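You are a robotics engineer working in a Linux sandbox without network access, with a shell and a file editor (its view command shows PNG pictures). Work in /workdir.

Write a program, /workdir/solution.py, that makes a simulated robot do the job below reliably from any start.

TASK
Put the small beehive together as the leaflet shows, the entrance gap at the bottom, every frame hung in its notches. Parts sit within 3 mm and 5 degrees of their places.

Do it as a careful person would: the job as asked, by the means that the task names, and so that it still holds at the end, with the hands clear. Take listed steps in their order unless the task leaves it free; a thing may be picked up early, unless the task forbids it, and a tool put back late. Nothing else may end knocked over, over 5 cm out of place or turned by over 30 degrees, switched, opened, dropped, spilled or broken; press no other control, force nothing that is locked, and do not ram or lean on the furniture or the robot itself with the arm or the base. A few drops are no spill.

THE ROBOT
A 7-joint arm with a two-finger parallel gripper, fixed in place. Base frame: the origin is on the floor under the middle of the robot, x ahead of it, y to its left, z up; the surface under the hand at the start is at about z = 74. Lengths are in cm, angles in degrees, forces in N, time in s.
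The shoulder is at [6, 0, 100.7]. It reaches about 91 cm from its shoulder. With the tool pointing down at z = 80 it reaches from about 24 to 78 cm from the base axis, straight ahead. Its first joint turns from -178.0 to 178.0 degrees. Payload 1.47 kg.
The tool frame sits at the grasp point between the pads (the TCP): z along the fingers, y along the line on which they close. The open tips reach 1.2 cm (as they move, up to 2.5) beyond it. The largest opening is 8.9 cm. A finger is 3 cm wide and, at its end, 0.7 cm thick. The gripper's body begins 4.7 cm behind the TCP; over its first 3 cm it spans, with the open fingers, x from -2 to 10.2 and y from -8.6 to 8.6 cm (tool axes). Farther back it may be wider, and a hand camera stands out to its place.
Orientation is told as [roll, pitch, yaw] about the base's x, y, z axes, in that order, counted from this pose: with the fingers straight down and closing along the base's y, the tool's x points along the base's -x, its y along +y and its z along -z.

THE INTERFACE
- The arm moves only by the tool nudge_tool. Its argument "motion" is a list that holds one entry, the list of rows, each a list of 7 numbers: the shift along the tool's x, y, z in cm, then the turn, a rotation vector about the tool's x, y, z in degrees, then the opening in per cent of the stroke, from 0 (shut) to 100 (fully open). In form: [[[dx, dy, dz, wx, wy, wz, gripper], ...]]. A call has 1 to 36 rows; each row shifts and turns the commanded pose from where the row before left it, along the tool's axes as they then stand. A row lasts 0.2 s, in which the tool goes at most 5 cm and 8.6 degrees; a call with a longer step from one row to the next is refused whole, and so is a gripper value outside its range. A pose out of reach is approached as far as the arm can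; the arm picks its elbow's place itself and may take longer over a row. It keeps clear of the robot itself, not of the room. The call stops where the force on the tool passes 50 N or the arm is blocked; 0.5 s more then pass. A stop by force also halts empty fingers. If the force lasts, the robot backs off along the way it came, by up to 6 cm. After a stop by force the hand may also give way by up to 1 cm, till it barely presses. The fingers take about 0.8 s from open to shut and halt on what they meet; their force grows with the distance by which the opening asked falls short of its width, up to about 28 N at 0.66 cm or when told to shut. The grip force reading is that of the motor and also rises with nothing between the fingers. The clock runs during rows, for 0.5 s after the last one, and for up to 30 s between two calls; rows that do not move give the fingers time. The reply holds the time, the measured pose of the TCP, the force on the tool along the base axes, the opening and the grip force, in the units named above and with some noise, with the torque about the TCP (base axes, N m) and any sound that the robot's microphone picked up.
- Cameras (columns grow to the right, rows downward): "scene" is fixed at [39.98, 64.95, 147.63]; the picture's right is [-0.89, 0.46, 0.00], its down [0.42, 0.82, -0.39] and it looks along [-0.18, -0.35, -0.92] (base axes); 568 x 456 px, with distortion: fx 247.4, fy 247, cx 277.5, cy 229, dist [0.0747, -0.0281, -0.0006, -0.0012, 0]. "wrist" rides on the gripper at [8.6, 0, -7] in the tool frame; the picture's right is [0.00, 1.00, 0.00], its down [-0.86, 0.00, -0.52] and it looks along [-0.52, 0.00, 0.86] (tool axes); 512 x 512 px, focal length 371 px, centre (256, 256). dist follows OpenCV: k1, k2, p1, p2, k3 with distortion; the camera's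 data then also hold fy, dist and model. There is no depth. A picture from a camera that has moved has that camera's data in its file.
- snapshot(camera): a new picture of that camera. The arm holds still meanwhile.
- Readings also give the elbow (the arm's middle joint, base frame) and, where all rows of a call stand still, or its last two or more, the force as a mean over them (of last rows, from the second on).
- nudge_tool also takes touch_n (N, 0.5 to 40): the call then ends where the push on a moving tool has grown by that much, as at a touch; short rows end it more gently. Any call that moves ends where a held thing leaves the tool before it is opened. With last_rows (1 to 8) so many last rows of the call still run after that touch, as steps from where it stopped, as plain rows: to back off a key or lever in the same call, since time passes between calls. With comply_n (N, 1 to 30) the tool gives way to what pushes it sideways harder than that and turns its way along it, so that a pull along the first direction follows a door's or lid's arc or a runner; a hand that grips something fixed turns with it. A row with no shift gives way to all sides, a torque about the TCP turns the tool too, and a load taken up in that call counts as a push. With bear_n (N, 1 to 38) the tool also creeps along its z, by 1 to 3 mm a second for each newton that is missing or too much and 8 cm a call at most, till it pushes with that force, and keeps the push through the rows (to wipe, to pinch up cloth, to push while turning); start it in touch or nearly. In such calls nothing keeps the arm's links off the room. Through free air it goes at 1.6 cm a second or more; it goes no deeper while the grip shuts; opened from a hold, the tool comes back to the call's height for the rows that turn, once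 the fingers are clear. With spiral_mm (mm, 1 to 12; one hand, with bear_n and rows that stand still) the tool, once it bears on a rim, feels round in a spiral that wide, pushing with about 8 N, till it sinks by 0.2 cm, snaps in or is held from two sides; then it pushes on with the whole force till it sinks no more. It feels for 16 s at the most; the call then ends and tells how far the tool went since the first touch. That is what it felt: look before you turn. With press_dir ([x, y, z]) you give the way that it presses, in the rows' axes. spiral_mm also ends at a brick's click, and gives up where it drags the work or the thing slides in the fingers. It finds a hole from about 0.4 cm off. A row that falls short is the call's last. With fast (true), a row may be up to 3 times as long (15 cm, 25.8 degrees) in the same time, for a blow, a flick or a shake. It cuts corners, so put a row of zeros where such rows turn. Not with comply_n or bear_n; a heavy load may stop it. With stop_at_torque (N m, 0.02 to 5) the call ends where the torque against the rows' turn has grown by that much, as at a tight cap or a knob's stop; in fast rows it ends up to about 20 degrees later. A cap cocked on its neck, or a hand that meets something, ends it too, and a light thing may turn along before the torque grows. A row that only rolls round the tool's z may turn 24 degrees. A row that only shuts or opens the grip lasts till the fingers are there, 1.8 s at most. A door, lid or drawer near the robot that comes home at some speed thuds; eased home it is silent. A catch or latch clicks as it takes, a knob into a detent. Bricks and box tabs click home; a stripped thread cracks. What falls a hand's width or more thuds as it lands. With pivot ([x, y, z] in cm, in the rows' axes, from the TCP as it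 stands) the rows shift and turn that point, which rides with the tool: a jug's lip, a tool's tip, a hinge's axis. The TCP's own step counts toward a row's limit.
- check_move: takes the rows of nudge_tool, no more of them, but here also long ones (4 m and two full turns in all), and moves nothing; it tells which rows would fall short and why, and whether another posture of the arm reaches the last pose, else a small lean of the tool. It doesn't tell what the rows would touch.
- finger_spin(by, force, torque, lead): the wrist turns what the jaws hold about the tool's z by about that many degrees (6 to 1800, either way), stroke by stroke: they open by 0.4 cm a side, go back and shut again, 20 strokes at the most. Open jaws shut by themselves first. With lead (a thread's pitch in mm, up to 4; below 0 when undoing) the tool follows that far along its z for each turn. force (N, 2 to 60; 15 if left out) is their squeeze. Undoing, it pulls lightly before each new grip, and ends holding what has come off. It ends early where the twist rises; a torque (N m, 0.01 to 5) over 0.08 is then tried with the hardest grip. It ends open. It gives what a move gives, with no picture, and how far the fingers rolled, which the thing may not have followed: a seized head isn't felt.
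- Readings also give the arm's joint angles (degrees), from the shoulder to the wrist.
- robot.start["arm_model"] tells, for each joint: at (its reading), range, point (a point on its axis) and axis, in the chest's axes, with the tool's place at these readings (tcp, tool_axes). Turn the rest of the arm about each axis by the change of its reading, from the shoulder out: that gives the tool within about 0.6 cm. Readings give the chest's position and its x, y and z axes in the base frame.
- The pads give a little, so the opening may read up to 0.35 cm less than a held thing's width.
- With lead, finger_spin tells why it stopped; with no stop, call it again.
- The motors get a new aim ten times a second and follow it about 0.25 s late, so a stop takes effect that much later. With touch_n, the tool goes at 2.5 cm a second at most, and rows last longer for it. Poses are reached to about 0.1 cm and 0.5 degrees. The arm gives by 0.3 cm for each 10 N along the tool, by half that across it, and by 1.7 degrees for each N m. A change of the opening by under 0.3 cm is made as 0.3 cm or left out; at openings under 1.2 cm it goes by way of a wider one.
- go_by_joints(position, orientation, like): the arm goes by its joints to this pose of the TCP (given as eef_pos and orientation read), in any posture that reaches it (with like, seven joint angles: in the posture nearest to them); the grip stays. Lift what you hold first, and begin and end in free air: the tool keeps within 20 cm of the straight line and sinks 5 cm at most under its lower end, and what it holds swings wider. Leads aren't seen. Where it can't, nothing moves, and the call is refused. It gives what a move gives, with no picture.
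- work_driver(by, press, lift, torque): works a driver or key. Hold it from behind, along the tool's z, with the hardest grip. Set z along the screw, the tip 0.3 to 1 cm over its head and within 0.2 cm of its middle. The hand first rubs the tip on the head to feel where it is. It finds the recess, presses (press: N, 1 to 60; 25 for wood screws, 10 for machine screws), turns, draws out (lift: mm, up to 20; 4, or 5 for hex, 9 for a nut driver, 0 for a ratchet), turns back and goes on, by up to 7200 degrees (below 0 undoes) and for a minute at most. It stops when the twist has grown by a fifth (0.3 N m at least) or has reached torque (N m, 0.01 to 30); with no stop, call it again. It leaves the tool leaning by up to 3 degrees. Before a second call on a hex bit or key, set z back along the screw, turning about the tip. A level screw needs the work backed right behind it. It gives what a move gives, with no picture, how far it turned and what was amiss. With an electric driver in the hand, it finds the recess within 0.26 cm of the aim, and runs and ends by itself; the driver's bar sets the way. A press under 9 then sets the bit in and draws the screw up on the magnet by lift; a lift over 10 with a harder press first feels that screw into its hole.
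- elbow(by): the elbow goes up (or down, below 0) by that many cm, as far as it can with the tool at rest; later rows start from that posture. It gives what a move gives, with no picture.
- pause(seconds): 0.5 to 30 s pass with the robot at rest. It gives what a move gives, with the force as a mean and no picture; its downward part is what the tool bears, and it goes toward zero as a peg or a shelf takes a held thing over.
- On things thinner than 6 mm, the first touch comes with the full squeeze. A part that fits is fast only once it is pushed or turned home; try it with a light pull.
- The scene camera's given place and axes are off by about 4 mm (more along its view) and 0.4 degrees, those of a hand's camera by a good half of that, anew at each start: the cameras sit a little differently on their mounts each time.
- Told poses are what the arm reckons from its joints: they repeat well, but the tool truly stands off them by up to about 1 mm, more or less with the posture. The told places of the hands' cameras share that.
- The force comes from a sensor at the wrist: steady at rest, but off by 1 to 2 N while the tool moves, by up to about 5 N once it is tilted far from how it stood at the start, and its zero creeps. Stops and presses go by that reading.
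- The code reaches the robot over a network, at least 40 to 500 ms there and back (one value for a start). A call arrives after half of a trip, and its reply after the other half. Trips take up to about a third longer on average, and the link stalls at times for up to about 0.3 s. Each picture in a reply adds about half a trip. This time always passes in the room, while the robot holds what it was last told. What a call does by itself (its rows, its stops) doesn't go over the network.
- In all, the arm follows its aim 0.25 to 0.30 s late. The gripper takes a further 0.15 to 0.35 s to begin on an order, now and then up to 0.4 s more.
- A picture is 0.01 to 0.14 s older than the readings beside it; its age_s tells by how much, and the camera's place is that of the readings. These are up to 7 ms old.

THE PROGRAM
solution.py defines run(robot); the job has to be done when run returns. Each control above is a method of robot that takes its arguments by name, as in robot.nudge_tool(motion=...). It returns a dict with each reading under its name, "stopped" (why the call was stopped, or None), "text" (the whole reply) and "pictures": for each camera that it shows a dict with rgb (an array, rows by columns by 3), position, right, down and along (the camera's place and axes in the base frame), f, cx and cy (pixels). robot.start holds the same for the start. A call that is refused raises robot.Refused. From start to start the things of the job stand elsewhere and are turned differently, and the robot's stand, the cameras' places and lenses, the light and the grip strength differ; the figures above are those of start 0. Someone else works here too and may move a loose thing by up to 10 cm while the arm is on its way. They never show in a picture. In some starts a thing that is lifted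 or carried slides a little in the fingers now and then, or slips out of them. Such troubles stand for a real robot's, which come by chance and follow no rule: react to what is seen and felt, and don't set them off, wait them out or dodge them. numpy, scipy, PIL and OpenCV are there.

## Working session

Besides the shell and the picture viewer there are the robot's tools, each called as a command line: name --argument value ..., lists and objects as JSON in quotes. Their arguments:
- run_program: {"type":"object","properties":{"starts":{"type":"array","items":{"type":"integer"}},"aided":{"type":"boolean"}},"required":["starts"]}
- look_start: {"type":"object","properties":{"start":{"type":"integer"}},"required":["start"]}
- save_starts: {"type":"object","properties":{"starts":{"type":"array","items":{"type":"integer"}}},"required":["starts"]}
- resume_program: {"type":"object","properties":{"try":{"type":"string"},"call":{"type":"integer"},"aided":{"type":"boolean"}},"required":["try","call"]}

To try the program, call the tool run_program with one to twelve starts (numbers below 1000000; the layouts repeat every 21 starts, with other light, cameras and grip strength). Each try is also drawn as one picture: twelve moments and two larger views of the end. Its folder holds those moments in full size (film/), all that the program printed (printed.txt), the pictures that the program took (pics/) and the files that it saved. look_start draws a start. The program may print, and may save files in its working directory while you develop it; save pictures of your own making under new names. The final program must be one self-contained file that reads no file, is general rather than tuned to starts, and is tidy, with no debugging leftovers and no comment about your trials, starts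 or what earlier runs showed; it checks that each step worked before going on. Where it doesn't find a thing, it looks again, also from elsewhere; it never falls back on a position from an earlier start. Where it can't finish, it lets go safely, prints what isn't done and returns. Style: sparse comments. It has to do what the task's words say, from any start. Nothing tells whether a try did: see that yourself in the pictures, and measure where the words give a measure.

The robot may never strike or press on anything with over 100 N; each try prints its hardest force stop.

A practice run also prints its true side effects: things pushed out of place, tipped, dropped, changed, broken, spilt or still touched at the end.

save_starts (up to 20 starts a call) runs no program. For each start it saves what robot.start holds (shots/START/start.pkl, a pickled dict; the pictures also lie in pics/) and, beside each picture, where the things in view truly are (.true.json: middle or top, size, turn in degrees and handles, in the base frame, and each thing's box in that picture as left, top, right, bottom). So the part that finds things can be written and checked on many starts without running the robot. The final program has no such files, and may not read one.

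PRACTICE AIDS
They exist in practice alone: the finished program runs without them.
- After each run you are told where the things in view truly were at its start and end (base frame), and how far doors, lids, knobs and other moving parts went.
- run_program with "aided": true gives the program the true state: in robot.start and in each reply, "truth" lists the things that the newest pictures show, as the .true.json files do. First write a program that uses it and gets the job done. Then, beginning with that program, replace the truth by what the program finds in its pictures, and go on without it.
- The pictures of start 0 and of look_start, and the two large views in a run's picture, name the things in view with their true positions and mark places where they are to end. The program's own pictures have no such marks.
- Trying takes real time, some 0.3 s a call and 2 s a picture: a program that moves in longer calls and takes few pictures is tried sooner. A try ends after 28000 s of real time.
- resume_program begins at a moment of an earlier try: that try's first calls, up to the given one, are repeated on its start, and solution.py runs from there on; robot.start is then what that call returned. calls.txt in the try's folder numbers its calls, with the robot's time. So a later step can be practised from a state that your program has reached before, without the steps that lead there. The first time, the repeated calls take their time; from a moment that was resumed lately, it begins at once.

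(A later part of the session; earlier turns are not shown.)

```bash
cd /workdir; cat build.sh mkdev.sh dev/a.py dev/rec.py dev/b.py sm.sh sl.sh lg.sh; cat ov.py g.py; ls runs | tail -30; ls dev
```

```text
#!/bin/bash
cd /workdir; cat src/[1-8]*.py > core.py; cat src/[1-9]*.py > full.py
#!/bin/bash
cd /workdir; ./build.sh; cat core.py "$@" dev/rec.py > solution.py
def run(robot):
    b=Builder(robot); b.survey()
    for st in STEPS:
        LOG('=====',st.kind,st.seat); b.do(st)

import pickle as _pk, time as _tm
_log = open('log.txt', 'w')
def LOG(*a): print(*a, file=_log, flush=True)
class _Rec:
    def __init__(s, r): s._r = r; s.start = r.start; s.Refused = r.Refused; s.n = 0; s.last = r.start; s.calls = 0
    def __getattr__(s, name):
        def f(**k):
            s.calls += 1
            try: rep = getattr(s._r, name)(**k)
            except s.Refused as e:
                LOG('   #%d REFUSED' % s.calls, name, e); raise
            if name == 'snapshot':
                d = dict(rep); d['arm'] = {a: b for a, b in s.last.items() if a not in ('pictures', 'truth')}
                _pk.dump(d, open('V%03d.pkl' % s.n, 'wb')); LOG('   #%d view V%03d' % (s.calls, s.n)); s.n += 1
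            elif 'eef_pos' in rep:
                s.last = rep
                extra = [l for l in rep['text'].split('\n') if l.split(':')[0] not in ('time','eef_pos','orientation','ft_force','torque','width','grasp_force','joint angles','elbow','chest position','chest axes',"joints allow a turn about the tool's z of")]
                if name != 'pause' or extra: LOG('   #%d' % s.calls, name[:5], len(k['motion'][0]) if 'motion' in k else '', rep['time'], rep['eef_pos'], rep['orientation'], 'F', rep['ft_force'], rep['torque'], 'w', rep['width'], rep['grasp_force'], 'j', [round(j) for j in rep['joint angles']], extra or '')
            return rep
        return f
_run = run
def run(robot):
    t = _tm.process_time()
    try: _run(_Rec(robot))
    except Exception:
        import traceback; LOG(traceback.format_exc()); print(traceback.format_exc()[-600:])
    finally: LOG('cpu', round(_tm.process_time() - t))
_fits = []
def _wrap(name):
    f = getattr(Builder, name)
    def g(self, *a, **k):
        thing = self.held if name == 'measure_grip' else a[0]
        v = a[0] if name == 'measure_grip' else a[1][-1]
        before = v.tool @ inv(self.grip) if name == 'measure_grip' else thing.T
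        r = f(self, *a, **k)
        _fits.append(dict(n=v.n, what=name, kind=thing.kind, before=before, after=thing.T, mount=self.arm.mount, grip=self.grip, bar=self.bar and (self.bar.thickness, self.bar.depth), others=[(t.kind, t.T) for t in self.others(thing)]))
        _pk.dump(_fits, open('fits.pkl', 'wb'))
        return r
    setattr(Builder, name, g)
_wrap('measure'); _wrap('measure_grip')
_view = Arm.view
def _v(self):
    v = _view(self); v.n = self.robot.n - 1
    return v
Arm.view = _v
def run(robot):
    arm=Arm(robot); arm.opening=2.35
    arm.read(robot.pause(seconds=0.5)); arm.aim=arm.tool
    arm.rise(-1.35,step=0.5)
    arm.fingers(0); arm.view()
    ok=arm.rise(12,step=1.0); LOG('EXP',ok)
    arm.view()
    arm.rise(3,step=1.0); arm.view()
#!/bin/bash
# sm.sh RUN : anomalies only
for d in /workdir/runs/$1*; do echo "## $(basename $d) views $(ls $d/V*.pkl | wc -l) steps $(grep -c '^=====' $d/log.txt) touches $(grep -c '^touch' $d/log.txt) $(grep cpu $d/log.txt)"
awk '/^=====/{st=$2" "$3" "$4} / view V/{v=$1" "$3} 
/^ +(raise|File|self\.|fit_held|return|try|~|\^)/{next}
/^ +#/&&/left the|thud|heard/{sub(/F \[.*j \[[^]]*\]/,""); print st" "$0; next}
/SLID|BAD|Trouble|TROUBLE|REFUSED|Error|DROPPED|relocat/{print st" ["v"] "$0; next}
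/^(grip|confirm)/{for(i=1;i<=NF;i++)if($i~/\//){split($i,a,"/"); if(a[1]<0.65||a[2]<0.5)print st" ["v"] "$0}}
/^measure/&&/sup/{for(i=1;i<NF;i++){if($i=="sup")s=$(i+1); if($i=="weak")w=$(i+1)}; if(s<0.7||w<0.5)print st" ["v"] "$0}' $d/log.txt | cut -c1-${2:-200}; done
#!/bin/bash
# sl.sh RUNDIR from to : log between call numbers, compact
awk -v a=$2 -v b=$3 '/^ +#[0-9]+ /{n=substr($1,2)+0} n>=a&&n<=b' /workdir/runs/$1/log.txt | grep -v -E "fit_held|pause" | sed -E 's/ j \[[^]]*\]//; s/the force on the tool changed by as much as was asked; the commanded pose now lies/TOUCH/; s/ +#/#/; s/nudge //' | cut -c1-${4:-175}
#!/bin/bash
# lg.sh RUN : short log
d=$(ls -d /workdir/runs/$1* | head -1); grep -v -E '#[0-9]+ (nudge|pause|go_by)' $d/log.txt | sed -E 's/^ +#([0-9]+) view (V[0-9]+)/[\1 \2]/' | awk '/^\[/{printf "%s ",$0; next}{print}'
from dims import *
import glob
# ov.py RUN cols scale n n ... : magenta = after, cyan = before
def fits(run): return pickle.load(open(run+'/fits.pkl','rb'))
def dots(im,v,s,T,others,col,sc):
    pts,_=clean_edges(v,s,T,others)
    for u in outline(v,s,T,pts)[1]: cv2.circle(im,tuple(np.round(((u+.5)*sc-.5)*8).astype(int)),8,col,-1,cv2.LINE_AA,3)
if __name__=='__main__':
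    run=sorted(glob.glob('runs/'+sys.argv[1]+'*'))[0]; F=fits(run); ims=[]
    for n in map(int,sys.argv[4:]):
        fs=[f for f in F if f['n']==n]; v=load(n,run,fs[0]['mount'] if fs else np.eye(4))
        im=cv2.resize(v.rgb.astype(np.uint8),None,fx=2,fy=2,interpolation=cv2.INTER_CUBIC)
        for f in fs:
            o=[(SHAPES[k],T) for k,T in f['others']]
            dots(im,v,SHAPES[f['kind']],f['before'],o,(0,255,255),2); dots(im,v,SHAPES[f['kind']],f['after'],o,(255,0,255),2)
        cv2.putText(im,str(n),(5,35),0,1.2,(255,0,255),2); ims.append(im)
    grid(ims,int(sys.argv[2]),'v/a.png',float(sys.argv[3]))
import sys,pickle,glob,numpy as np,cv2
from show import grid
# g.py run cols scale v0 v1 ...
run=sys.argv[1]; run=glob.glob('runs/'+run+'*')[0] if not run.startswith('runs') else run
ims=[]
for n in sys.argv[4:]:
    for k in (range(int(n.split('-')[0]),int(n.split('-')[1])+1) if '-' in n else [int(n)]):
        p=pickle.load(open(f'{run}/V{k:03d}.pkl','rb'))['pictures']; im=list(p.values())[0]['rgb'].copy()
        im=cv2.resize(im,(512,512)) if im.shape[:2]!=(512,512) else im
        cv2.putText(im,str(k),(5,25),0,.9,(255,0,255),2); ims.append(im)
grid(ims,int(sys.argv[2]),'v/a.png',float(sys.argv[3]))
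011_start18
011_start19
011_start3
011_start5
011_start8
012_start3
013_start3
014_start3
015_start3
016_start3
017_start3
018_start0
018_start1
018_start2
018_start4
018_start5
018_start6
019_start5
020_start0
020_start2
020_start5
020_start6
021_start0
021_start1
021_start10
021_start13
021_start15
021_start4
021_start7
021_start9
a.py
b.py
rec.py
survey.py
```

```bash
cd /workdir; grep -n "=====" runs/021_start15/log.txt; awk '/===== excluder/{f=1} f' runs/021_start15/log.txt | grep -v -E "fit_held|pause" | sed -E 's/ j \[[^]]*\]//; s/the force on the tool changed by as much as was asked; the commanded pose now lies/TOUCH/; s/ +#/#/; s/nudge //' | cut -c1-190 | head -90
```

```text
91:===== entrance block (0, -6.38, 1.2)
139:===== brood box (0, 0, 2.8)
220:===== deep frame (-6, 0, 4.6)
266:===== deep frame (-3, 0, 4.6)
314:===== deep frame (0, 0, 4.6)
361:===== deep frame (3, 0, 4.6)
407:===== deep frame (6, 0, 4.6)
455:===== excluder (0, 0, 14.0)
507:===== honey box (0, 0, 13.1)
1291:    LOG('=====',st.kind,st.seat); b.do(st)
===== excluder (0, 0, 14.0)
#292 4 461.8 [38.62, -16.82, 102.24] [0.1, 0.0, 95.5] F [0.4, -0.4, 0.8] [0.05, 0.06, -0.01] w 4.01 0.0 
#294 view V056
measure brood box sup 0.98 weak 0.98 n 496 col 0.62 [0.02, -0.03, -0.01, -0.25, 0.06, 0.1] [44.59, -16.31, 76.79]
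plan excluder 0.6 0.78 [0.0, -6.9, 2.8, 0.0, 0.0, 0.0]
#295 19 468.8 [35.28, 42.82, 102.38] [-0.1, 0.1, 173.3] F [0.1, 0.0, 0.6] [-0.01, 0.02, -0.01] w 3.0 0.1 
#296 go_by  471.1 [35.33, 42.83, 102.39] [-0.2, 0.0, 173.3] F [0.1, -0.2, 0.6] [0.02, 0.02, 0.0] w 3.0 0.0 
#297 4 472.5 [35.44, 42.96, 87.9] [-0.2, 0.0, 173.2] F [0.2, -0.1, 0.9] [-0.01, 0.01, 0.0] w 3.0 0.0 
#299 view V057
measure excluder sup 1.00 weak 0.99 n 311 col 0.97 [-0.04, 0.03, -0.04, -0.02, 0.01, -0.14] [34.59, 36.02, 73.97]
#300 3 477.8 [35.42, 42.85, 79.11] [-0.1, 0.0, 173.2] F [0.0, -0.3, 0.9] [0.03, 0.0, 0.0] w 3.0 0.0 
#301 2 478.8 [35.43, 42.88, 78.18] [-0.2, 0.0, 173.2] F [0.3, 0.1, 0.8] [-0.03, 0.04, 0.0] w 3.0 0.0 
   settle [0.4] [-0.0, -0.01, -0.01] [-0.2, 0.0, 0.1]
#302 7 480.8 [35.46, 42.86, 76.83] [-0.2, 0.0, 173.2] F [0.1, -0.2, 1.2] [0.04, 0.0, 0.01] w 3.0 0.0 
   down 0.04 None
#303 1 482.4 [35.48, 42.87, 76.85] [-0.1, 0.0, 173.2] F [0.3, -0.2, 3.7] [0.02, 0.12, 0.02] w 1.2 28.2 ['mean force: [-0.08, -0.37, 3.39]']
#305 view V058
confirm excluder 93 0.96/0.96 [0.03, -0.02, -0.02, -0.08, -0.03, -0.05]
#306 4 485.0 [35.43, 42.87, 79.83] [-0.3, 0.0, 173.2] F [0.1, -0.2, -0.1] [0.07, 0.0, 0.0] w 1.2 28.3 
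#307 19 489.5 [43.94, -9.4, 96.29] [0.0, 0.2, -174.9] F [0.1, 0.0, -0.3] [0.05, 0.02, -0.01] w 1.2 27.7 
#308 go_by  491.0 [43.97, -9.41, 96.31] [-0.2, -0.1, -174.5] F [0.0, -0.1, -0.1] [0.06, 0.0, 0.01] w 1.2 28.1 
#309 1 491.8 [43.97, -9.42, 96.34] [-0.2, 0.0, -174.5] F [0.0, -0.4, -0.1] [0.11, 0.01, 0.01] w 1.2 27.8 ['mean force: [0.06, -0.16, -0.13]']
#311 view V059
grip excluder 94 0.92/0.85 [-0.02, 0.0, 0.0, 0.06, 0.0, 0.06] 
#312 2 494.0 [43.98, -9.46, 93.86] [0.0, 0.1, -174.6] F [0.2, -0.3, 0.4] [0.08, 0.01, 0.0] w 1.2 27.4 
#313 5 495.6 [43.96, -9.46, 91.51] [0.1, 0.1, -174.6] F [0.1, -0.1, -0.1] [0.05, 0.02, 0.0] w 1.2 27.8 
#315 view V060
grip excluder 95 0.96/0.85 [-0.01, 0.01, -0.0, 0.17, -0.0, -0.02] 
#316 2 497.8 [43.99, -9.47, 91.29] [0.1, 0.1, -174.6] F [0.1, -0.3, -0.1] [0.09, 0.03, 0.0] w 1.2 28.3 
   settle [0.4] [-0.01, 0.03, 0.07] [-0.1, -0.1, 0.0]
#317 12 500.3 [44.06, -9.47, 90.84] [0.2, 0.2, -174.6] F [0.2, -0.2, 0.5] [0.07, -0.04, 0.0] w 1.2 27.8 ["stopped in row 9: TOUCH on the row's line, as far along as the tool got"]
#319 view V061
grip excluder 93 0.96/0.87 [-0.02, -0.03, 0.0, 0.06, -0.0, -0.03] 
touch [-0.06, 0.02, -0.02, -0.02, 0.17, 0.06] [0.4, -0.8, 1.9] [-0.03, 0.19, 0.03]
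#320 1 502.3 [44.01, -9.4, 90.94] [0.1, 0.1, -174.5] F [0.4, 0.0, -0.4] [0.03, 0.06, 0.0] w 1.2 29.0 
#321 1 503.5 [44.02, -9.45, 90.97] [0.1, 0.1, -174.6] F [0.1, -0.1, 0.6] [-0.01, 0.01, 0.0] w 1.92 0.0 ['mean force: [0.11, -0.2, 0.33]']
#322 3 504.7 [43.99, -9.45, 92.35] [0.1, 0.2, -174.6] F [0.0, 0.0, 0.4] [-0.02, 0.01, 0.0] w 1.92 0.1 
#323 4 506.1 [43.97, -9.43, 101.38] [0.1, 0.3, -174.6] F [0.4, -0.4, 0.8] [0.05, 0.06, -0.01] w 4.03 0.0 
#325 view V062
measure excluder sup 0.98 weak 0.97 n 296 col 0.91 [-0.05, -0.0, -0.01, -0.04, 0.0, 0.03] [44.64, -16.3, 87.99]
check excluder [-0.05, -0.0, -0.01, -0.04, 0.0, 0.03] ok
===== honey box (0, 0, 13.1)
plan honey box 0.5 3.4 [0.0, -6.8, 7.6, 0.0, 0.0, 0.0]
#326 14 512.4 [61.41, -35.77, 101.31] [0.0, -0.1, 94.2] F [0.4, 0.0, 0.4] [-0.02, 0.06, -0.01] w 3.24 0.1 
#327 3 514.3 [63.59, -37.14, 92.71] [-0.1, 0.0, 94.3] F [0.1, -0.5, 0.4] [0.07, 0.02, 0.0] w 3.24 0.1 
#329 view V063
measure honey box sup 0.94 weak 0.93 n 569 col 0.84 [-0.02, -0.02, 0.0, -0.09, -0.05, 0.01] [56.77, -37.56, 74.01]
#330 2 518.7 [63.58, -37.1, 86.72] [0.0, -0.1, 94.3] F [-0.1, -0.6, 0.9] [0.06, -0.01, 0.0] w 3.24 0.0 
#331 2 520.5 [63.59, -37.12, 85.64] [-0.1, -0.1, 94.3] F [0.0, -0.1, 0.4] [0.01, 0.01, 0.0] w 3.24 0.0 
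   settle [0.9] [-0.05, 0.05, -0.02] [-0.0, 0.1, 0.1]
#332 21 525.3 [63.56, -37.11, 81.57] [0.0, -0.1, 94.3] F [0.1, -0.1, 0.6] [0.0, 0.01, -0.01] w 3.24 0.1 
   down -0.05 None
#333 1 526.6 [63.56, -37.1, 81.68] [0.0, -0.1, 94.2] F [-0.2, 0.4, 1.0] [-0.06, 0.04, -0.13] w 1.39 28.1 ['mean force: [0.1, -0.2, 0.7]']
#335 view V064
confirm honey box 126 0.68/0.43 [-0.01, 0.02, -0.0, 0.01, -0.0, -0.06]
#336 5 529.5 [63.52, -37.14, 85.56] [0.0, -0.2, 94.2] F [-0.4, -0.2, -2.1] [0.03, -0.19, 0.01] w 1.92 6.1 
#337 17 534.7 [44.09, -9.52, 101.24] [-0.1, -0.6, -174.9] F [0.5, 0.0, -2.5] [0.19, 0.06, 0.01] w 1.39 27.3 
#338 1 535.5 [44.11, -9.55, 101.26] [0.0, 0.0, -174.8] F [0.1, -0.2, -2.2] [0.2, 0.04, 0.0] w 1.39 27.5 ['mean force: [0.04, -0.21, -2.08]']
#340 view V065
grip honey box 125 0.84/0.73 [0.01, -0.02, 0.0, 0.29, 0.0, -0.03] 
measure excluder sup 0.82 weak 0.78 n 107 col 0.67 [-0.01, 0.02, -0.0, -0.02, 0.02, 0.02] [44.66, -16.32, 88.0]
#341 2 537.7 [44.11, -9.59, 98.84] [0.0, 0.0, -174.8] F [-0.1, -0.3, -1.9] [0.22, -0.01, 0.0] w 1.39 27.7 
#342 3 538.9 [44.03, -9.55, 97.51] [0.0, -0.1, -174.8] F [0.0, -0.2, -2.1] [0.2, 0.02, 0.01] w 1.39 27.9 
#344 view V066
grip honey box 125 0.85/0.71 [0.0, 0.0, 0.0, 0.12, -0.01, -0.01] 
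measure excluder sup 0.85 weak 0.85 n 172 col 0.57 [0.01, 0.01, -0.01, -0.03, 0.03, 0.01] [44.65, -16.33, 87.99]
#345 2 541.2 [44.05, -9.54, 97.35] [0.4, -0.2, -174.8] F [0.0, -0.2, -2.2] [0.21, 0.02, 0.01] w 1.39 28.0 
   settle [0.4] [-0.0, -0.01, -0.09] [-0.0, 0.2, -0.1]
#346 29 545.7 [44.02, -9.53, 95.48] [0.3, -0.3, -174.8] F [-0.7, 0.1, -2.0] [0.24, 0.05, 0.01] w 1.39 28.2 ["stopped in row 20: TOUCH on the row's line, as far along as the tool got"]
#348 view V067
grip honey box 127 0.74/0.59 [-0.02, -0.07, 0.01, 1.05, 0.03, -0.05] 
touch [-0.02, -0.13, 0.63, -1.17, -0.12, -0.07] [-1.2, 0.8, -0.9] [0.29, 0.19, 0.0]
#349 6 548.8 [44.02, -9.57, 97.55] [0.4, 0.0, -174.8] F [0.1, -0.3, -2.2] [0.22, 0.03, 0.0] w 1.39 27.7 
#351 view V068
grip honey box 174 0.77/0.60 [-0.02, 0.0, -0.01, 0.29, -0.0, -0.0] 
measure excluder sup 0.75 weak 0.65 n 72 col 0.53 [-0.05, 0.1, -0.0, -0.0, 0.0, -0.25] [44.71, -16.42, 88.0]
#352 2 551.0 [44.24, -9.65, 97.26] [1.9, -0.1, -175.3] F [0.0, 0.1, -2.3] [0.16, 0.02, 0.01] w 1.39 27.8 
   settle [0.8] [-0.05, 0.02, -0.01] [0.1, 0.0, -0.3]
#353 29 554.9 [44.24, -9.71, 95.99] [1.9, -0.1, -175.3] F [0.2, -0.1, -1.5] [0.2, 0.08, 0.01] w 1.39 27.4 ["stopped in row 16: TOUCH on the row's line, as far along as the tool got"]
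#355 view V069
grip honey box 154 0.81/0.79 [0.02, 0.03, 0.24, -1.03, -0.03, 0.18] SLID
touch [-0.06, 0.23, 1.12, 1.17, -0.06, -0.4] [0.2, 0.2, -1.9] [0.17, 0.07, 0.01]
#356 4 557.8 [44.2, -9.68, 97.61] [1.9, 0.0, -175.2] F [0.2, -0.1, -2.6] [0.2, 0.05, 0.0] w 1.39 28.1 
#358 view V070
grip honey box 171 0.81/0.80 [-0.01, 0.0, -0.01, -0.28, -0.05, 0.02] 
measure excluder sup 0.80 weak 0.80 n 75 col 0.53 [-0.03, 0.14, 0.0, 0.01, -0.0, -0.32] [44.75, -16.56, 88.0]
#359 2 560.1 [44.29, -10.04, 97.52] [0.3, 0.0, -175.3] F [0.0, -0.1, -2.3] [0.19, 0.02, 0.01] w 1.39 27.5 
#360 2 561.0 [44.23, -9.95, 97.52] [0.4, 0.0, -175.2] F [0.1, -0.2, -2.2] [0.21, 0.05, 0.0] w 1.39 28.1 
   settle [1.1, 0.2] [0.01, 0.0, -0.01] [-0.0, 0.0, -0.1]
#361 29 565.3 [44.26, -9.95, 95.97] [0.4, -0.1, -175.2] F [0.1, -0.2, -1.2] [0.21, 0.09, 0.01] w 1.39 28.0 ["stopped in row 19: TOUCH on the row's line, as far along as the tool got"]
```

```bash
cd /workdir; for s in 0 1 4 7 9 10 13; do echo "## $s"; awk '/===== honey/{f=1} /===== shallow/{f=0} f' runs/021_start$s/log.txt | grep -E "^(plan|confirm|grip|touch|check|measure)" | cut -c1-170; done
```

```text
## 0
plan honey box 1.1 3.4 [0.0, 6.8, 7.6, 0.0, 0.0, 0.0]
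measure honey box sup 0.98 weak 0.97 n 634 col 0.85 [-0.06, 0.07, 0.01, 0.12, -0.02, -0.1] [73.02, 23.4, 73.99]
confirm honey box 157 0.77/0.58 [0.0, 0.02, -0.01, 0.21, -0.07, 0.01]
grip honey box 155 0.89/0.85 [-0.01, -0.05, -0.01, -0.22, -0.02, 0.02] 
measure excluder sup 1.00 weak 1.00 n 127 col 0.77 [0.04, 0.01, -0.01, -0.02, -0.02, 0.17] [52.51, 35.47, 87.99]
grip honey box 154 0.90/0.86 [0.01, 0.01, -0.0, -0.01, -0.05, 0.01] 
measure excluder sup 0.93 weak 0.93 n 199 col 0.65 [-0.01, 0.01, -0.04, -0.04, -0.04, 0.05] [52.51, 35.49, 87.96]
grip honey box 131 0.90/0.88 [-0.01, 0.04, 0.0, -0.35, 0.0, 0.04] 
touch [-0.01, 0.12, 0.06, 0.26, -0.06, 0.28] [0.1, -0.7, -2.2] [-0.04, 0.14, -0.11]
measure honey box sup 0.91 weak 0.88 n 583 col 0.84 [-0.03, 0.04, -0.0, 0.07, 0.04, 0.05] [52.51, 35.41, 87.1]
check honey box [-0.03, 0.04, -0.0, 0.07, 0.04, 0.05] ok
## 1
plan honey box 0.8 3.4 [0.0, 6.8, 7.6, 0.0, 0.0, 0.0]
measure honey box sup 0.95 weak 0.94 n 627 col 0.79 [0.04, 0.06, -0.04, 0.12, 0.04, 0.14] [66.54, 26.57, 73.98]
confirm honey box 151 0.71/0.44 [0.07, -0.06, -0.01, 0.07, -0.03, 0.04]
grip honey box 140 0.85/0.77 [0.0, -0.01, -0.0, 0.33, -0.03, -0.0] 
measure excluder sup 0.96 weak 0.93 n 122 col 0.89 [0.06, -0.04, 0.0, -0.0, 0.01, 0.08] [49.06, 42.72, 88.0]
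grip honey box 134 0.86/0.76 [-0.04, 0.02, -0.0, 0.19, -0.02, 0.01] 
measure excluder sup 0.87 weak 0.85 n 194 col 0.70 [-0.02, 0.02, -0.03, -0.01, -0.02, -0.03] [49.05, 42.75, 87.97]
grip honey box 87 0.87/0.72 [-0.03, 0.01, 0.0, 0.01, -0.0, 0.02] 
touch [0.08, 0.0, 0.07, -0.2, -0.04, -0.16] [-0.5, 0.4, -1.9] [-0.04, -0.03, -0.02]
measure honey box sup 0.88 weak 0.87 n 562 col 0.76 [0.02, 0.03, -0.04, 0.06, 0.12, -0.07] [48.99, 42.73, 87.06]
check honey box [0.02, 0.03, -0.04, 0.06, 0.12, -0.07] ok
## 4
plan honey box 0.9 3.4 [0.0, 6.8, 7.6, 0.0, 0.0, 0.0]
measure honey box sup 0.96 weak 0.95 n 633 col 0.78 [0.02, 0.03, 0.03, 0.12, 0.0, 0.07] [73.21, 26.84, 74.0]
plan honey box 0.9 3.4 [0.0, 6.8, 7.6, 0.0, 0.0, 0.0]
measure honey box sup 0.39 weak 0.35 n 605 col 0.48 [0.62, 0.18, -0.17, -2.08, -0.16, -0.16] [72.66, 27.19, 73.84]
plan honey box 1.6 3.4 [0.0, 6.8, 7.6, 0.0, 0.0, 0.0]
measure honey box sup 0.95 weak 0.95 n 641 col 0.79 [-0.0, 0.01, 0.02, 0.12, 0.01, 0.02] [70.23, 26.56, 74.0]
confirm honey box 158 0.79/0.65 [0.01, 0.03, -0.0, 0.08, -0.06, 0.06]
grip honey box 147 0.86/0.80 [-0.06, -0.02, 0.0, 0.08, -0.03, -0.03] 
measure excluder sup 1.00 weak 1.00 n 131 col 0.88 [-0.0, 0.03, -0.01, -0.03, -0.01, 0.17] [50.87, 37.71, 87.99]
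grip honey box 160 0.87/0.82 [0.04, -0.01, 0.0, 0.05, -0.04, -0.0] 
measure excluder sup 0.97 weak 0.95 n 217 col 0.75 [-0.03, 0.03, -0.06, -0.04, -0.04, 0.05] [50.87, 37.76, 87.94]
grip honey box 116 0.85/0.80 [-0.01, -0.02, -0.0, 0.06, -0.01, 0.01] 
touch [-0.0, -0.05, 0.08, -0.26, -0.03, 0.02] [0.0, -0.5, -0.9] [0.23, -0.02, 0.0]
measure honey box sup 0.91 weak 0.91 n 590 col 0.74 [-0.01, 0.0, -0.01, 0.09, 0.1, 0.03] [50.89, 37.79, 87.09]
check honey box [-0.01, 0.0, -0.01, 0.09, 0.1, 0.03] ok
## 7
plan honey box 1.0 3.4 [0.0, 6.8, 7.6, 0.0, 0.0, 0.0]
measure honey box sup 0.98 weak 0.96 n 562 col 0.62 [0.06, -0.02, -0.06, 0.17, 0.02, 0.03] [71.55, 20.0, 73.95]
confirm honey box 138 0.77/0.47 [-0.03, 0.01, -0.02, 0.09, -0.01, 0.09]
grip honey box 136 0.89/0.77 [-0.01, -0.03, -0.0, 0.06, -0.02, -0.05] 
measure excluder sup 1.00 weak 1.00 n 119 col 0.92 [0.1, 0.0, -0.01, -0.02, -0.02, 0.41] [51.73, 32.86, 87.99]
grip honey box 132 0.91/0.80 [-0.0, -0.01, -0.01, 0.2, -0.01, 0.01] 
measure excluder sup 0.98 weak 0.95 n 186 col 0.78 [-0.02, 0.0, -0.02, -0.05, -0.04, -0.1] [51.72, 32.87, 87.98]
grip honey box 88 0.93/0.72 [-0.0, 0.0, -0.0, 0.04, 0.0, -0.0] 
touch [0.06, -0.03, 0.07, -0.29, 0.08, 0.02] [-0.7, 2.2, -2.3] [-0.07, 0.04, 0.0]
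measure honey box sup 0.89 weak 0.88 n 505 col 0.58 [0.01, -0.0, -0.05, 0.08, 0.0, 0.1] [51.72, 32.9, 87.05]
check honey box [0.01, -0.0, -0.05, 0.08, 0.0, 0.1] ok
## 9
plan honey box 1.2 3.4 [0.0, 6.8, 7.6, 0.0, 0.0, 0.0]
measure honey box sup 0.97 weak 0.95 n 570 col 0.68 [0.02, 0.04, -0.01, 0.12, -0.07, 0.07] [74.7, 16.27, 73.98]
confirm honey box 153 0.75/0.46 [0.04, 0.02, -0.01, 0.08, -0.02, -0.04]
grip honey box 146 0.87/0.76 [-0.0, -0.04, -0.01, 0.26, -0.03, 0.02] 
measure excluder sup 1.00 weak 1.00 n 121 col 0.88 [0.02, 0.01, -0.01, -0.03, -0.02, 0.13] [52.59, 25.15, 87.99]
grip honey box 131 0.87/0.81 [-0.03, -0.04, -0.01, 0.08, -0.02, 0.02] 
measure excluder sup 0.95 weak 0.93 n 187 col 0.75 [-0.03, 0.03, -0.05, -0.04, -0.05, -0.0] [52.59, 25.19, 87.95]
grip honey box 92 0.83/0.69 [-0.0, 0.02, 0.0, 0.09, -0.0, 0.01] 
touch [-0.04, 0.0, 0.09, -0.22, -0.05, -0.1] [-1.0, -0.5, -1.2] [0.02, -0.04, 0.02]
measure honey box sup 0.86 weak 0.83 n 566 col 0.66 [-0.07, 0.01, -0.01, 0.08, 0.11, -0.03] [52.61, 25.1, 87.09]
check honey box [-0.07, 0.01, -0.01, 0.08, 0.11, -0.03] ok
## 10
plan honey box 0.4 3.4 [0.0, 6.8, 7.6, 0.0, 0.0, 0.0]
measure honey box sup 0.97 weak 0.96 n 583 col 0.66 [0.03, -0.03, -0.01, 0.13, -0.09, -0.06] [53.39, -46.47, 73.98]
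confirm honey box 131 0.73/0.52 [0.0, -0.01, -0.01, 0.27, -0.04, 0.01]
grip honey box 133 0.83/0.75 [-0.02, -0.03, -0.0, -0.04, -0.02, 0.01] 
measure excluder sup 0.87 weak 0.76 n 118 col 0.81 [-0.01, 0.04, -0.01, -0.03, -0.02, -0.04] [44.61, -20.64, 87.99]
grip honey box 136 0.82/0.72 [-0.0, 0.02, -0.0, -0.19, 0.01, 0.06] 
measure excluder sup 0.89 weak 0.85 n 192 col 0.70 [-0.01, 0.0, -0.01, -0.03, -0.03, -0.04] [44.6, -20.64, 87.99]
grip honey box 81 0.86/0.73 [0.02, 0.02, -0.0, 0.11, -0.0, -0.02] 
touch [-0.01, 0.03, 0.09, -0.35, -0.04, -0.2] [-1.0, 1.8, -2.5] [-0.31, -0.02, 0.08]
measure honey box sup 0.89 weak 0.86 n 532 col 0.76 [-0.01, 0.09, 0.03, 0.06, 0.02, 0.03] [44.56, -20.74, 87.13]
check honey box [-0.01, 0.09, 0.03, 0.06, 0.02, 0.03] ok
## 13
plan honey box 0.9 3.4 [0.0, 6.8, 7.6, 0.0, 0.0, 0.0]
measure honey box sup 0.96 weak 0.95 n 566 col 0.67 [0.03, 0.05, -0.01, 0.04, -0.09, 0.18] [78.78, 15.18, 74.0]
confirm honey box 185 0.80/0.47 [0.01, -0.01, -0.02, 0.01, -0.05, 0.04]
grip honey box 163 0.83/0.73 [-0.02, -0.01, -0.0, 0.18, -0.03, -0.07] 
measure excluder sup 1.00 weak 1.00 n 117 col 0.85 [-0.04, 0.04, -0.01, -0.01, -0.01, 0.14] [56.73, 24.22, 87.99]
grip honey box 184 0.86/0.73 [0.03, 0.02, -0.01, -0.23, -0.06, -0.03] 
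measure excluder sup 0.95 weak 0.92 n 178 col 0.70 [-0.02, 0.02, -0.04, -0.03, -0.04, -0.06] [56.73, 24.24, 87.96]
grip honey box 145 0.84/0.63 [-0.02, -0.01, 0.0, -0.32, -0.0, 0.01] 
touch [0.01, 0.03, 0.06, 0.06, -0.13, -0.05] [-0.2, 0.0, -2.1] [0.02, 0.14, 0.04]
measure honey box sup 0.80 weak 0.72 n 535 col 0.70 [-0.02, -0.02, 0.01, -0.02, 0.01, 0.06] [56.77, 24.27, 87.11]
check honey box [-0.02, -0.02, 0.01, -0.02, 0.01, 0.06] ok
```

```bash
cd /workdir; ls runs/021_start15 | grep -v "^V"; cat runs/021_start15/printed.txt | head -40; python ov.py 021_start15 2 0.8 64 65 66 67
```

```text
calls.txt
film
film.png
fits.pkl
log.txt
pics
printed.txt
solution.py
Traceback (most recent call last):
  File "solution.py", line 1393, in run
    try: _run(_Rec(robot))
         ~~~~^^^^^^^^^^^^^
  File "solution.py", line 1368, in run
    LOG('=====',st.kind,st.seat); b.do(st)
                                  ~~~~^^^^
  File "solution.py", line 1357, in do
    raise Trouble(f'the {step.kind} could not be put in its place')
<run_path>.Trouble: the honey box could not be put in its place
```

View /workdir/v/a.png

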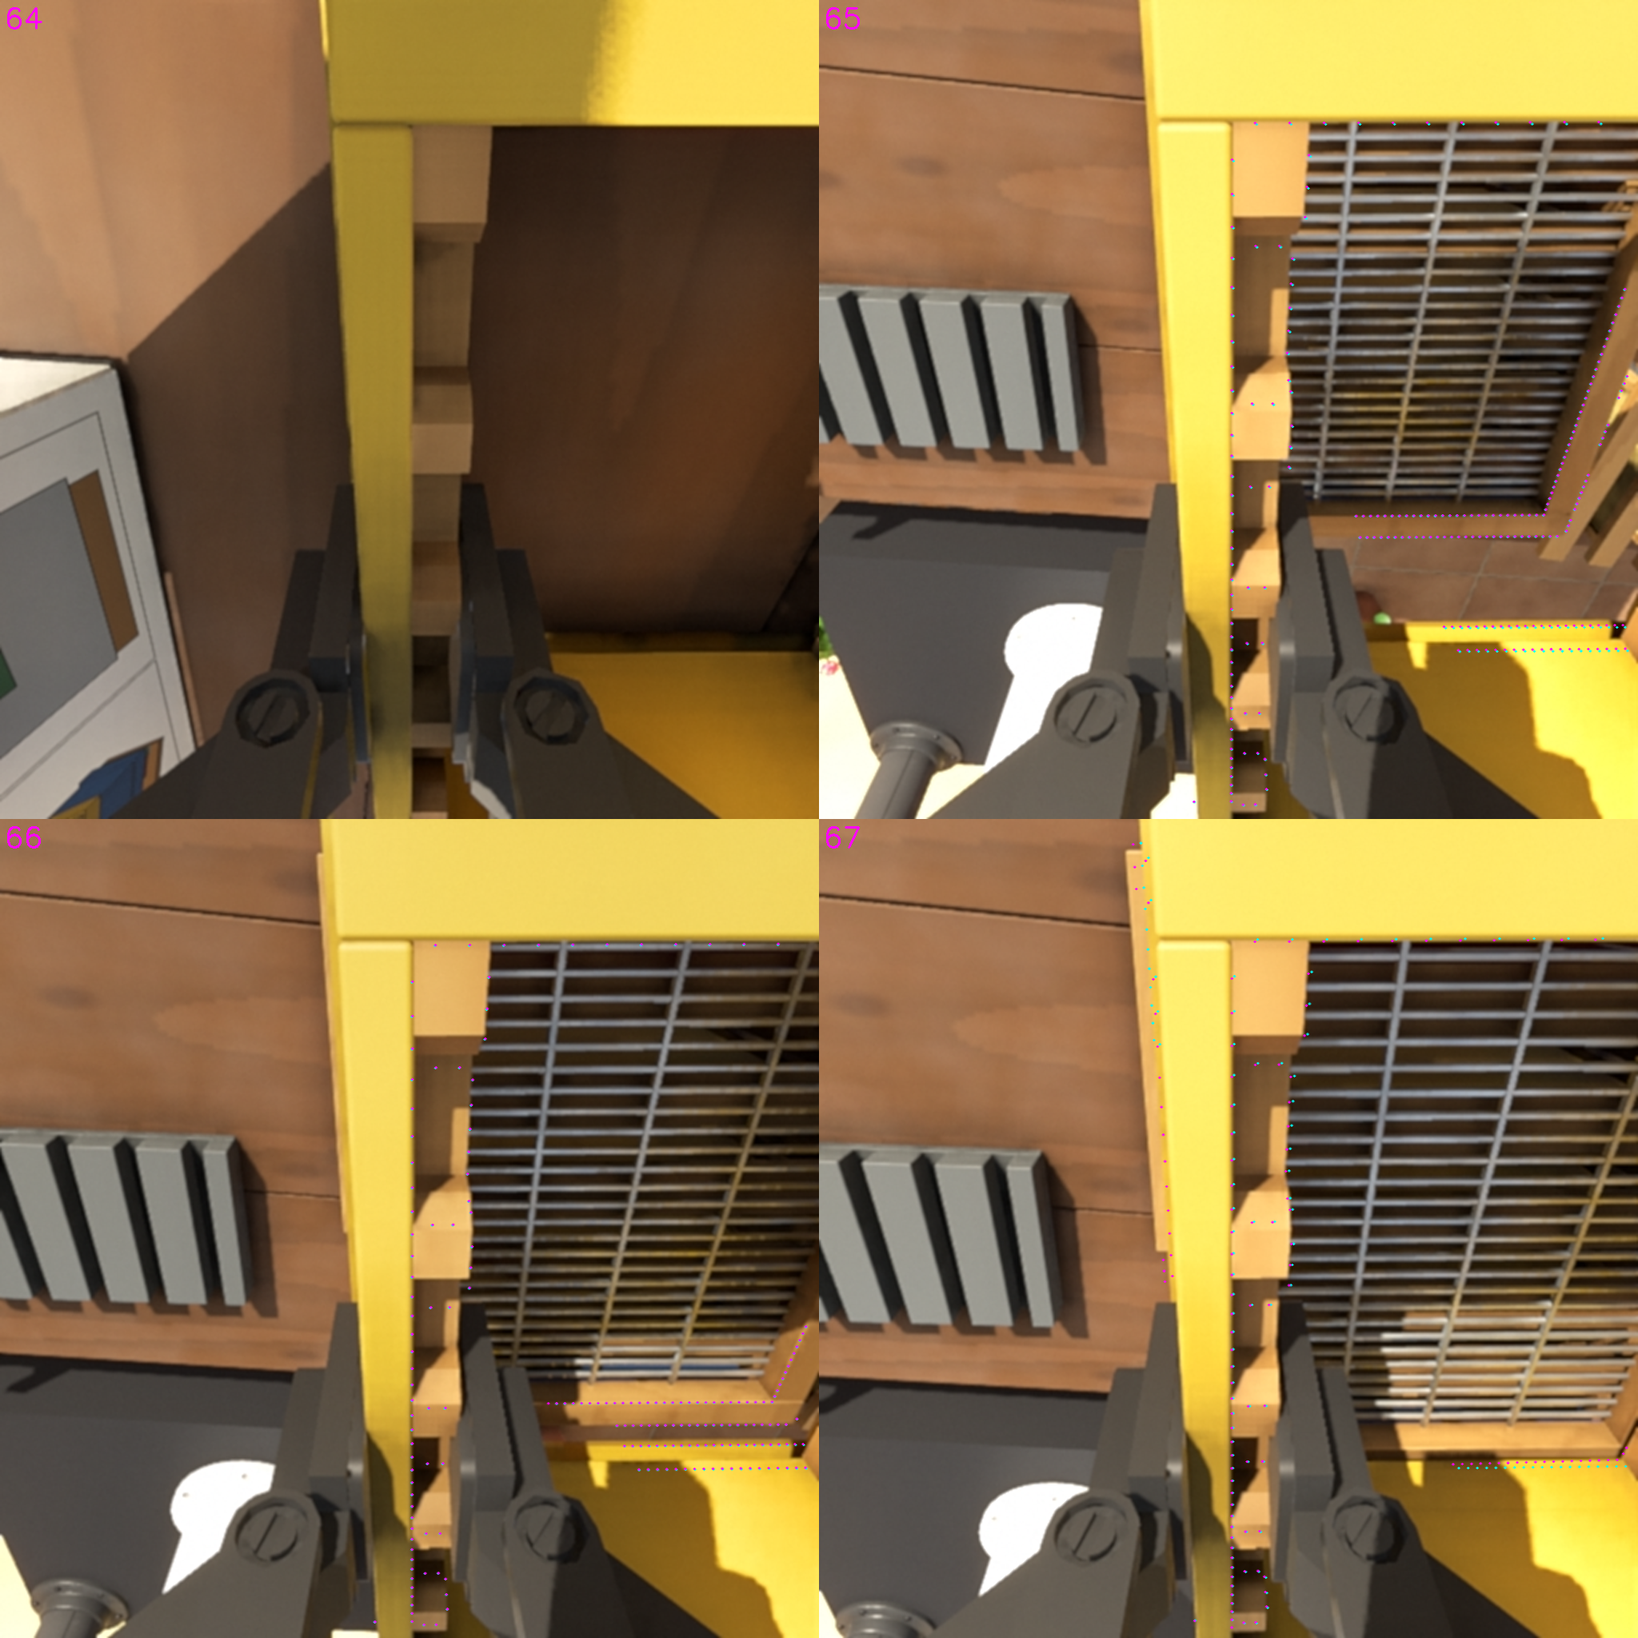

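```bash
cd /workdir
cat t9.py; ls lay | head -5; cat tr.py
```

```text
from tr import *
import time,core
class B(Builder):
    def __init__(s): s.held=None
    def approach(s,thing,goals,lift):
        c,g,k=choose_grip(thing,goals,lift,s.things); s.last=(c,g); s.goalT=goals[k] if g else None
        if g is None: raise Trouble('none')
        return g,k
    def grasp(s,t,g): s.held=t; s.grip=g.held
    def lift(s,b): pass
    def view(s): pass
    def recover(s): pass
    def look_at_hive(s,st): pass
    def bring(s,*a): pass
    def check(s,*a): pass
    def tag(s):
        c,r=s.last; lean=round(tilt_of(r.held@pose(rot=DOWN))); return '%.0f%s%s'%(c,'L%d'%lean if lean else '','S' if r.bar.cost>5 else '')
    def put_down(s,tool,T): out.append('[%s %s d%.0f y%.0f]'%(s.held.kind[:4],s.tag(),norm(T[:2,3]-s.held.T[:2,3]),wrap(yaw_of(T)-yaw_of(s.held.T)))); s.held.T=T; s.held=None
    def seat(s,st,yaw,v): out.append(s.tag()); s.held.T=s.goalT; s.held=None
for s in range(21):
    th=[Thing(k,T) for k,T in pickle.load(open(f'lay/{s}.pkl','rb'))]
    b=B(); b.things=[]; b.take_note(th); b.the('floor').placed=True
    b.table=cv2.convexHull(np.vstack([footprint(thing) for thing in b.others(*b.loose('leaflet'))]))[:,0]
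    out=[]; t0=time.time()
    try:
        for st in STEPS: b.do(st)
    except Trouble as e: out.append(str(e))
    print(s,'%.0fs'%(time.time()-t0),' '.join(out))
0.pkl
1.pkl
10.pkl
11.pkl
12.pkl
from dims import *
from cam import truth
NM={'hive floor':'floor','queen excluder':'excluder','cork bung':'bung','hive roof':'roof'}
def true_things(s):
    out=[]
    for t in truth(s):
        n=NM.get(t['name'],t['name']); T=flat(*t['centre'][:2],t['foot_top_z'][0],t.get('yaw',0))
        if n=='floor': T=T@flat(0,1.5)
        out.append((n,T))
    return out
SURV=(0,1,2,4,6,7,9,10,12,13,14,20)
def survey(s): return [load(k,f'runs/010_start{s}') for k in range(13)]
```

```bash
cd /workdir; for s in 0 1 4 7 9 10 13; do echo "## $s"; awk '/===== roof/{f=1} f' runs/021_start$s/log.txt | grep -E "^(plan|confirm|touch|check|TROUBLE|aside|relocat|DROP|measure roof)" | cut -c1-150; done
```

```text
## 0
aside roof 8
plan roof 8.0 1.55 [1.7, 0.5, 7.1, -5.9, 44.7, 14.2]
measure roof sup 0.88 weak 0.80 n 193 col 0.98 [-0.0, 0.04, -0.06, 0.03, 0.0, -0.23] [90.8, 6.97, 73.94]
confirm roof 192 0.92/0.91 [-0.02, 0.05, -0.0, 0.33, -0.03, 0.32]
plan roof 2.5 1.55 [0.6, 0.0, 7.2, 0.0, 15.0, 0.0]
measure roof sup 0.94 weak 0.91 n 254 col 0.99 [-0.12, 0.06, -0.01, 0.03, 0.0, -0.03] [79.99, -7.62, 73.99]
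confirm roof 168 0.94/0.92 [-0.03, 0.09, 0.02, 0.51, -0.02, 0.16]
touch [0.03, 0.11, 0.06, 0.41, 0.07, 0.06] [-2.4, -1.9, -2.1] [-0.03, -0.11, 0.06]
measure roof sup 0.91 weak 0.90 n 241 col 0.98 [0.04, 0.05, -0.02, 0.07, 0.01, -0.03] [52.55, 35.59, 94.68]
check roof [0.04, 0.05, -0.02, 0.07, 0.01, -0.03] ok
## 1
aside roof 8
plan roof 5.9 1.55 [-1.8, 0.0, 7.1, -68.9, 0.0, 166.3]
measure roof sup 0.85 weak 0.79 n 197 col 0.99 [0.01, 0.01, 0.04, -0.05, -0.02, -0.01] [89.49, 13.16, 74.06]
confirm roof 191 0.87/0.85 [-0.03, -0.08, 0.03, 0.07, 0.01, -0.08]
plan roof 2.5 1.55 [-0.6, 0.0, 7.2, -23.5, 0.0, 178.5]
measure roof sup 0.87 weak 0.81 n 253 col 1.00 [0.01, 0.11, -0.0, -0.02, -0.01, -0.14] [78.58, 16.95, 74.0]
confirm roof 142 0.85/0.82 [-0.03, 0.04, 0.04, 0.32, 0.0, 0.02]
touch [0.07, 0.05, -0.03, 0.38, -0.11, 0.07] [0.2, 0.0, -1.4] [0.14, 0.06, -0.01]
measure roof sup 0.87 weak 0.84 n 243 col 0.99 [0.05, 0.11, -0.02, -0.03, -0.02, 0.01] [49.03, 42.87, 94.68]
check roof [0.05, 0.11, -0.02, -0.03, -0.02, 0.01] ok
## 4
aside roof 8
plan roof 9.3 1.55 [1.5, 0.9, 7.1, -11.8, 43.9, 28.4]
measure roof sup 0.86 weak 0.79 n 204 col 0.99 [-0.02, 0.01, 0.01, 0.04, -0.0, 0.18] [88.97, 8.45, 74.0]
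TROUBLE the fingers missed the roof
aside roof 8
plan roof 9.2 1.55 [1.5, 0.9, 7.1, -11.8, 43.9, 28.4]
measure roof sup 0.85 weak 0.76 n 202 col 0.99 [-0.41, 0.16, -0.0, 0.04, 0.0, 7.33] [89.09, 8.02, 74.0]
TROUBLE the fingers missed the roof
aside roof 8
plan roof 8.3 1.55 [1.7, 0.5, 7.1, -5.9, 44.7, 14.2]
measure roof sup 0.91 weak 0.85 n 204 col 1.00 [-0.42, 0.25, -0.01, 0.03, 0.02, 10.48] [89.2, 7.54, 73.99]
confirm roof 197 0.96/0.92 [0.08, 0.08, 0.04, 0.37, -0.03, 0.35]
plan roof 2.7 1.55 [0.6, 0.0, 7.2, 0.0, 15.0, 0.0]
measure roof sup 0.98 weak 0.95 n 254 col 1.00 [-0.02, -0.05, 0.03, -0.01, 0.0, 0.12] [79.62, -2.27, 74.03]
confirm roof 155 0.95/0.91 [-0.07, 0.09, 0.01, 0.5, -0.02, 0.13]
touch [-0.05, -0.02, 0.02, -0.05, -0.01, 0.03] [-0.6, -1.1, -1.5] [0.17, -0.09, 0.01]
measure roof sup 0.86 weak 0.83 n 245 col 1.00 [-0.05, -0.04, -0.0, 0.05, 0.03, 0.07] [50.93, 37.87, 94.7]
check roof [-0.05, -0.04, -0.0, 0.05, 0.03, 0.07] ok
## 7
aside roof 8
plan roof 11.2 1.55 [-1.2, 1.2, 7.1, -52.4, 21.7, 126.5]
measure roof sup 0.97 weak 0.97 n 214 col 1.00 [-0.01, 0.13, -0.09, 0.04, 0.01, -0.09] [91.71, 6.09, 73.91]
TROUBLE the fingers missed the roof
aside roof 8
plan roof 11.1 1.55 [-1.2, 1.2, 7.1, -52.4, 21.7, 126.5]
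measure roof sup 0.24 weak 0.14 n 239 col 0.87 [1.11, -1.07, -0.14, -3.88, -0.07, -9.92] [93.15, 6.62, 73.77]
relocated roof [93.96  8.48 73.99]
plan roof 12.4 1.55 [-1.2, 1.2, 7.1, -52.4, 21.7, 126.5]
measure roof sup 0.91 weak 0.86 n 216 col 0.99 [0.02, 0.04, -0.07, -0.03, 0.0, 0.12] [93.94, 8.52, 73.93]
TROUBLE the fingers missed the roof
aside roof 8
plan roof 12.3 1.55 [-1.2, 1.2, 7.1, -52.4, 21.7, 126.5]
measure roof sup 0.43 weak 0.12 n 202 col 0.72 [-1.15, 0.09, -0.05, -0.34, -0.1, -16.14] [93.13, 7.7, 73.88]
relocated roof [97.27 10.41 73.99]
TROUBLE there is no room to take the roof
aside roof 8
TROUBLE there is no room to take the roof
aside roof 8
TROUBLE there is no room to take the roof
aside roof 8
TROUBLE there is no room to take the roof
## 9
aside roof 8
plan roof 7.6 1.55 [-1.8, 0.0, 7.1, -68.9, 0.0, 166.3]
measure roof sup 0.85 weak 0.81 n 196 col 0.99 [0.02, -0.05, 0.0, -0.04, 0.01, -0.0] [90.2, 1.98, 74.01]
confirm roof 190 0.90/0.86 [-0.0, -0.01, 0.0, 0.03, -0.04, -0.05]
plan roof 2.6 1.55 [-0.6, 0.0, 7.2, -23.5, 0.0, 178.5]
measure roof sup 0.95 weak 0.93 n 253 col 1.00 [0.01, 0.05, 0.01, -0.06, -0.01, -0.18] [78.76, -14.8, 74.01]
confirm roof 148 0.84/0.80 [-0.01, -0.01, 0.03, 0.01, 0.0, -0.1]
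touch [0.04, -0.03, 0.01, 0.33, -0.0, -0.22] [-1.1, -0.3, -2.8] [0.11, -0.19, 0.07]
measure roof sup 0.88 weak 0.85 n 245 col 1.00 [0.04, 0.02, 0.01, -0.06, -0.04, -0.2] [52.61, 25.13, 94.71]
check roof [0.04, 0.02, 0.01, -0.06, -0.04, -0.2] ok
## 10
aside roof 8
plan roof 10.0 1.55 [1.5, 0.9, 7.1, -11.8, 43.9, 28.4]
measure roof sup 0.86 weak 0.79 n 201 col 0.99 [0.01, -0.03, -0.03, 0.05, -0.01, -0.03] [55.93, -69.16, 73.97]
TROUBLE the fingers missed the roof
aside roof 8
plan roof 10.2 1.55 [1.5, 0.9, 7.1, -11.8, 43.9, 28.4]
measure roof sup 0.89 weak 0.83 n 197 col 0.99 [-0.43, 0.28, 0.0, 0.2, 0.15, 10.55] [55.66, -69.6, 73.97]
TROUBLE the fingers missed the roof
aside roof 8
plan roof 8.8 1.55 [1.5, 0.9, 7.1, -11.8, 43.9, 28.4]
measure roof sup 0.92 weak 0.86 n 198 col 0.99 [-0.51, 0.3, -0.0, -0.01, -0.01, 6.78] [55.46, -70.16, 73.97]
TROUBLE the fingers missed the roof
aside roof 8
plan roof 7.4 1.55 [1.7, 0.5, 7.1, -5.9, 44.7, 14.2]
measure roof sup 0.94 weak 0.90 n 201 col 1.00 [-0.57, 0.41, 0.01, -0.01, 0.01, 9.4] [55.25, -70.83, 73.99]
confirm roof 189 0.92/0.91 [-0.01, -0.04, 0.03, 0.35, -0.02, 0.19]
plan roof 2.1 1.55 [0.6, 0.0, 7.2, 0.0, 15.0, 0.0]
measure roof sup 0.89 weak 0.83 n 251 col 1.00 [-0.06, 0.0, 0.03, 0.05, 0.01, -0.4] [40.59, -67.18, 74.03]
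confirm roof 90 0.94/0.35 [0.16, 0.03, 0.06, 0.1, -0.0, 0.17]
touch [0.01, -0.06, 0.02, -0.35, -0.11, 0.15] [3.5, -0.5, -4.1] [-0.04, -0.13, -0.04]
measure roof sup 0.86 weak 0.77 n 237 col 1.00 [0.14, -0.08, -0.01, 0.05, -0.01, 0.26] [44.39, -20.65, 94.69]
check roof [0.14, -0.08, -0.01, 0.05, -0.01, 0.26] ok
## 13
aside roof 8
plan roof 10.6 1.55 [1.5, 0.9, 7.1, -11.8, 43.9, 28.4]
measure roof sup 0.95 weak 0.92 n 199 col 0.99 [-0.01, -0.0, 0.06, 0.06, 0.01, -0.05] [93.75, -0.49, 74.07]
TROUBLE the fingers missed the roof
aside roof 8
plan roof 10.6 1.55 [1.5, 0.9, 7.1, -11.8, 43.9, 28.4]
measure roof sup 0.93 weak 0.88 n 199 col 0.99 [-0.33, 0.21, -0.01, 0.06, 0.01, 6.26] [93.84, -0.87, 74.06]
TROUBLE the fingers missed the roof
aside roof 8
plan roof 10.4 1.55 [1.5, 0.9, 7.1, -11.8, 43.9, 28.4]
measure roof sup 0.92 weak 0.86 n 202 col 0.99 [-0.44, 0.23, 0.01, 0.05, 0.02, 5.94] [94.04, -1.32, 74.07]
TROUBLE the fingers missed the roof
aside roof 8
plan roof 10.4 1.55 [1.5, 0.9, 7.1, -11.8, 43.9, 28.4]
measure roof sup 0.92 weak 0.88 n 204 col 0.99 [-0.46, 0.17, 0.01, 0.04, 0.02, 5.11] [94.33, -1.72, 74.08]
TROUBLE the fingers missed the roof
aside roof 8
plan roof 10.8 1.55 [1.5, 0.9, 7.1, -11.8, 43.9, 28.4]
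measure roof sup 0.90 weak 0.84 n 205 col 0.99 [-0.52, 0.26, 0.01, 0.14, 0.43, 8.0] [94.67, -2.19, 74.1]
TROUBLE the fingers missed the roof
aside roof 8
plan roof 9.8 1.55 [3.3, 0.0, 7.1, 0.0, 45.0, 0.0]
measure roof sup 0.92 weak 0.91 n 228 col 0.99 [-0.45, 0.4, -0.03, 0.02, -0.01, 5.61] [94.97, -2.72, 74.08]
confirm roof 201 0.79/0.74 [-0.01, 0.01, 0.01, 0.4, -0.07, 0.21]
plan roof 2.5 1.55 [0.6, 0.0, 7.2, 0.0, 15.0, 0.0]
measure roof sup 0.94 weak 0.91 n 250 col 1.00 [-0.08, -0.08, 0.03, 0.01, 0.04, 0.14] [78.62, -19.02, 74.03]
confirm roof 94 0.89/0.35 [0.14, -0.04, 0.08, -0.06, -0.02, -0.09]
touch [-0.07, -0.03, -0.0, -0.04, -0.16, -0.1] [2.7, -0.5, -2.5] [0.04, 0.01, 0.03]
measure roof sup 0.89 weak 0.85 n 238 col 1.00 [0.1, -0.05, 0.02, 0.04, -0.0, -0.06] [56.58, 24.26, 94.72]
check roof [0.1, -0.05, 0.02, 0.04, -0.0, -0.06] ok
```

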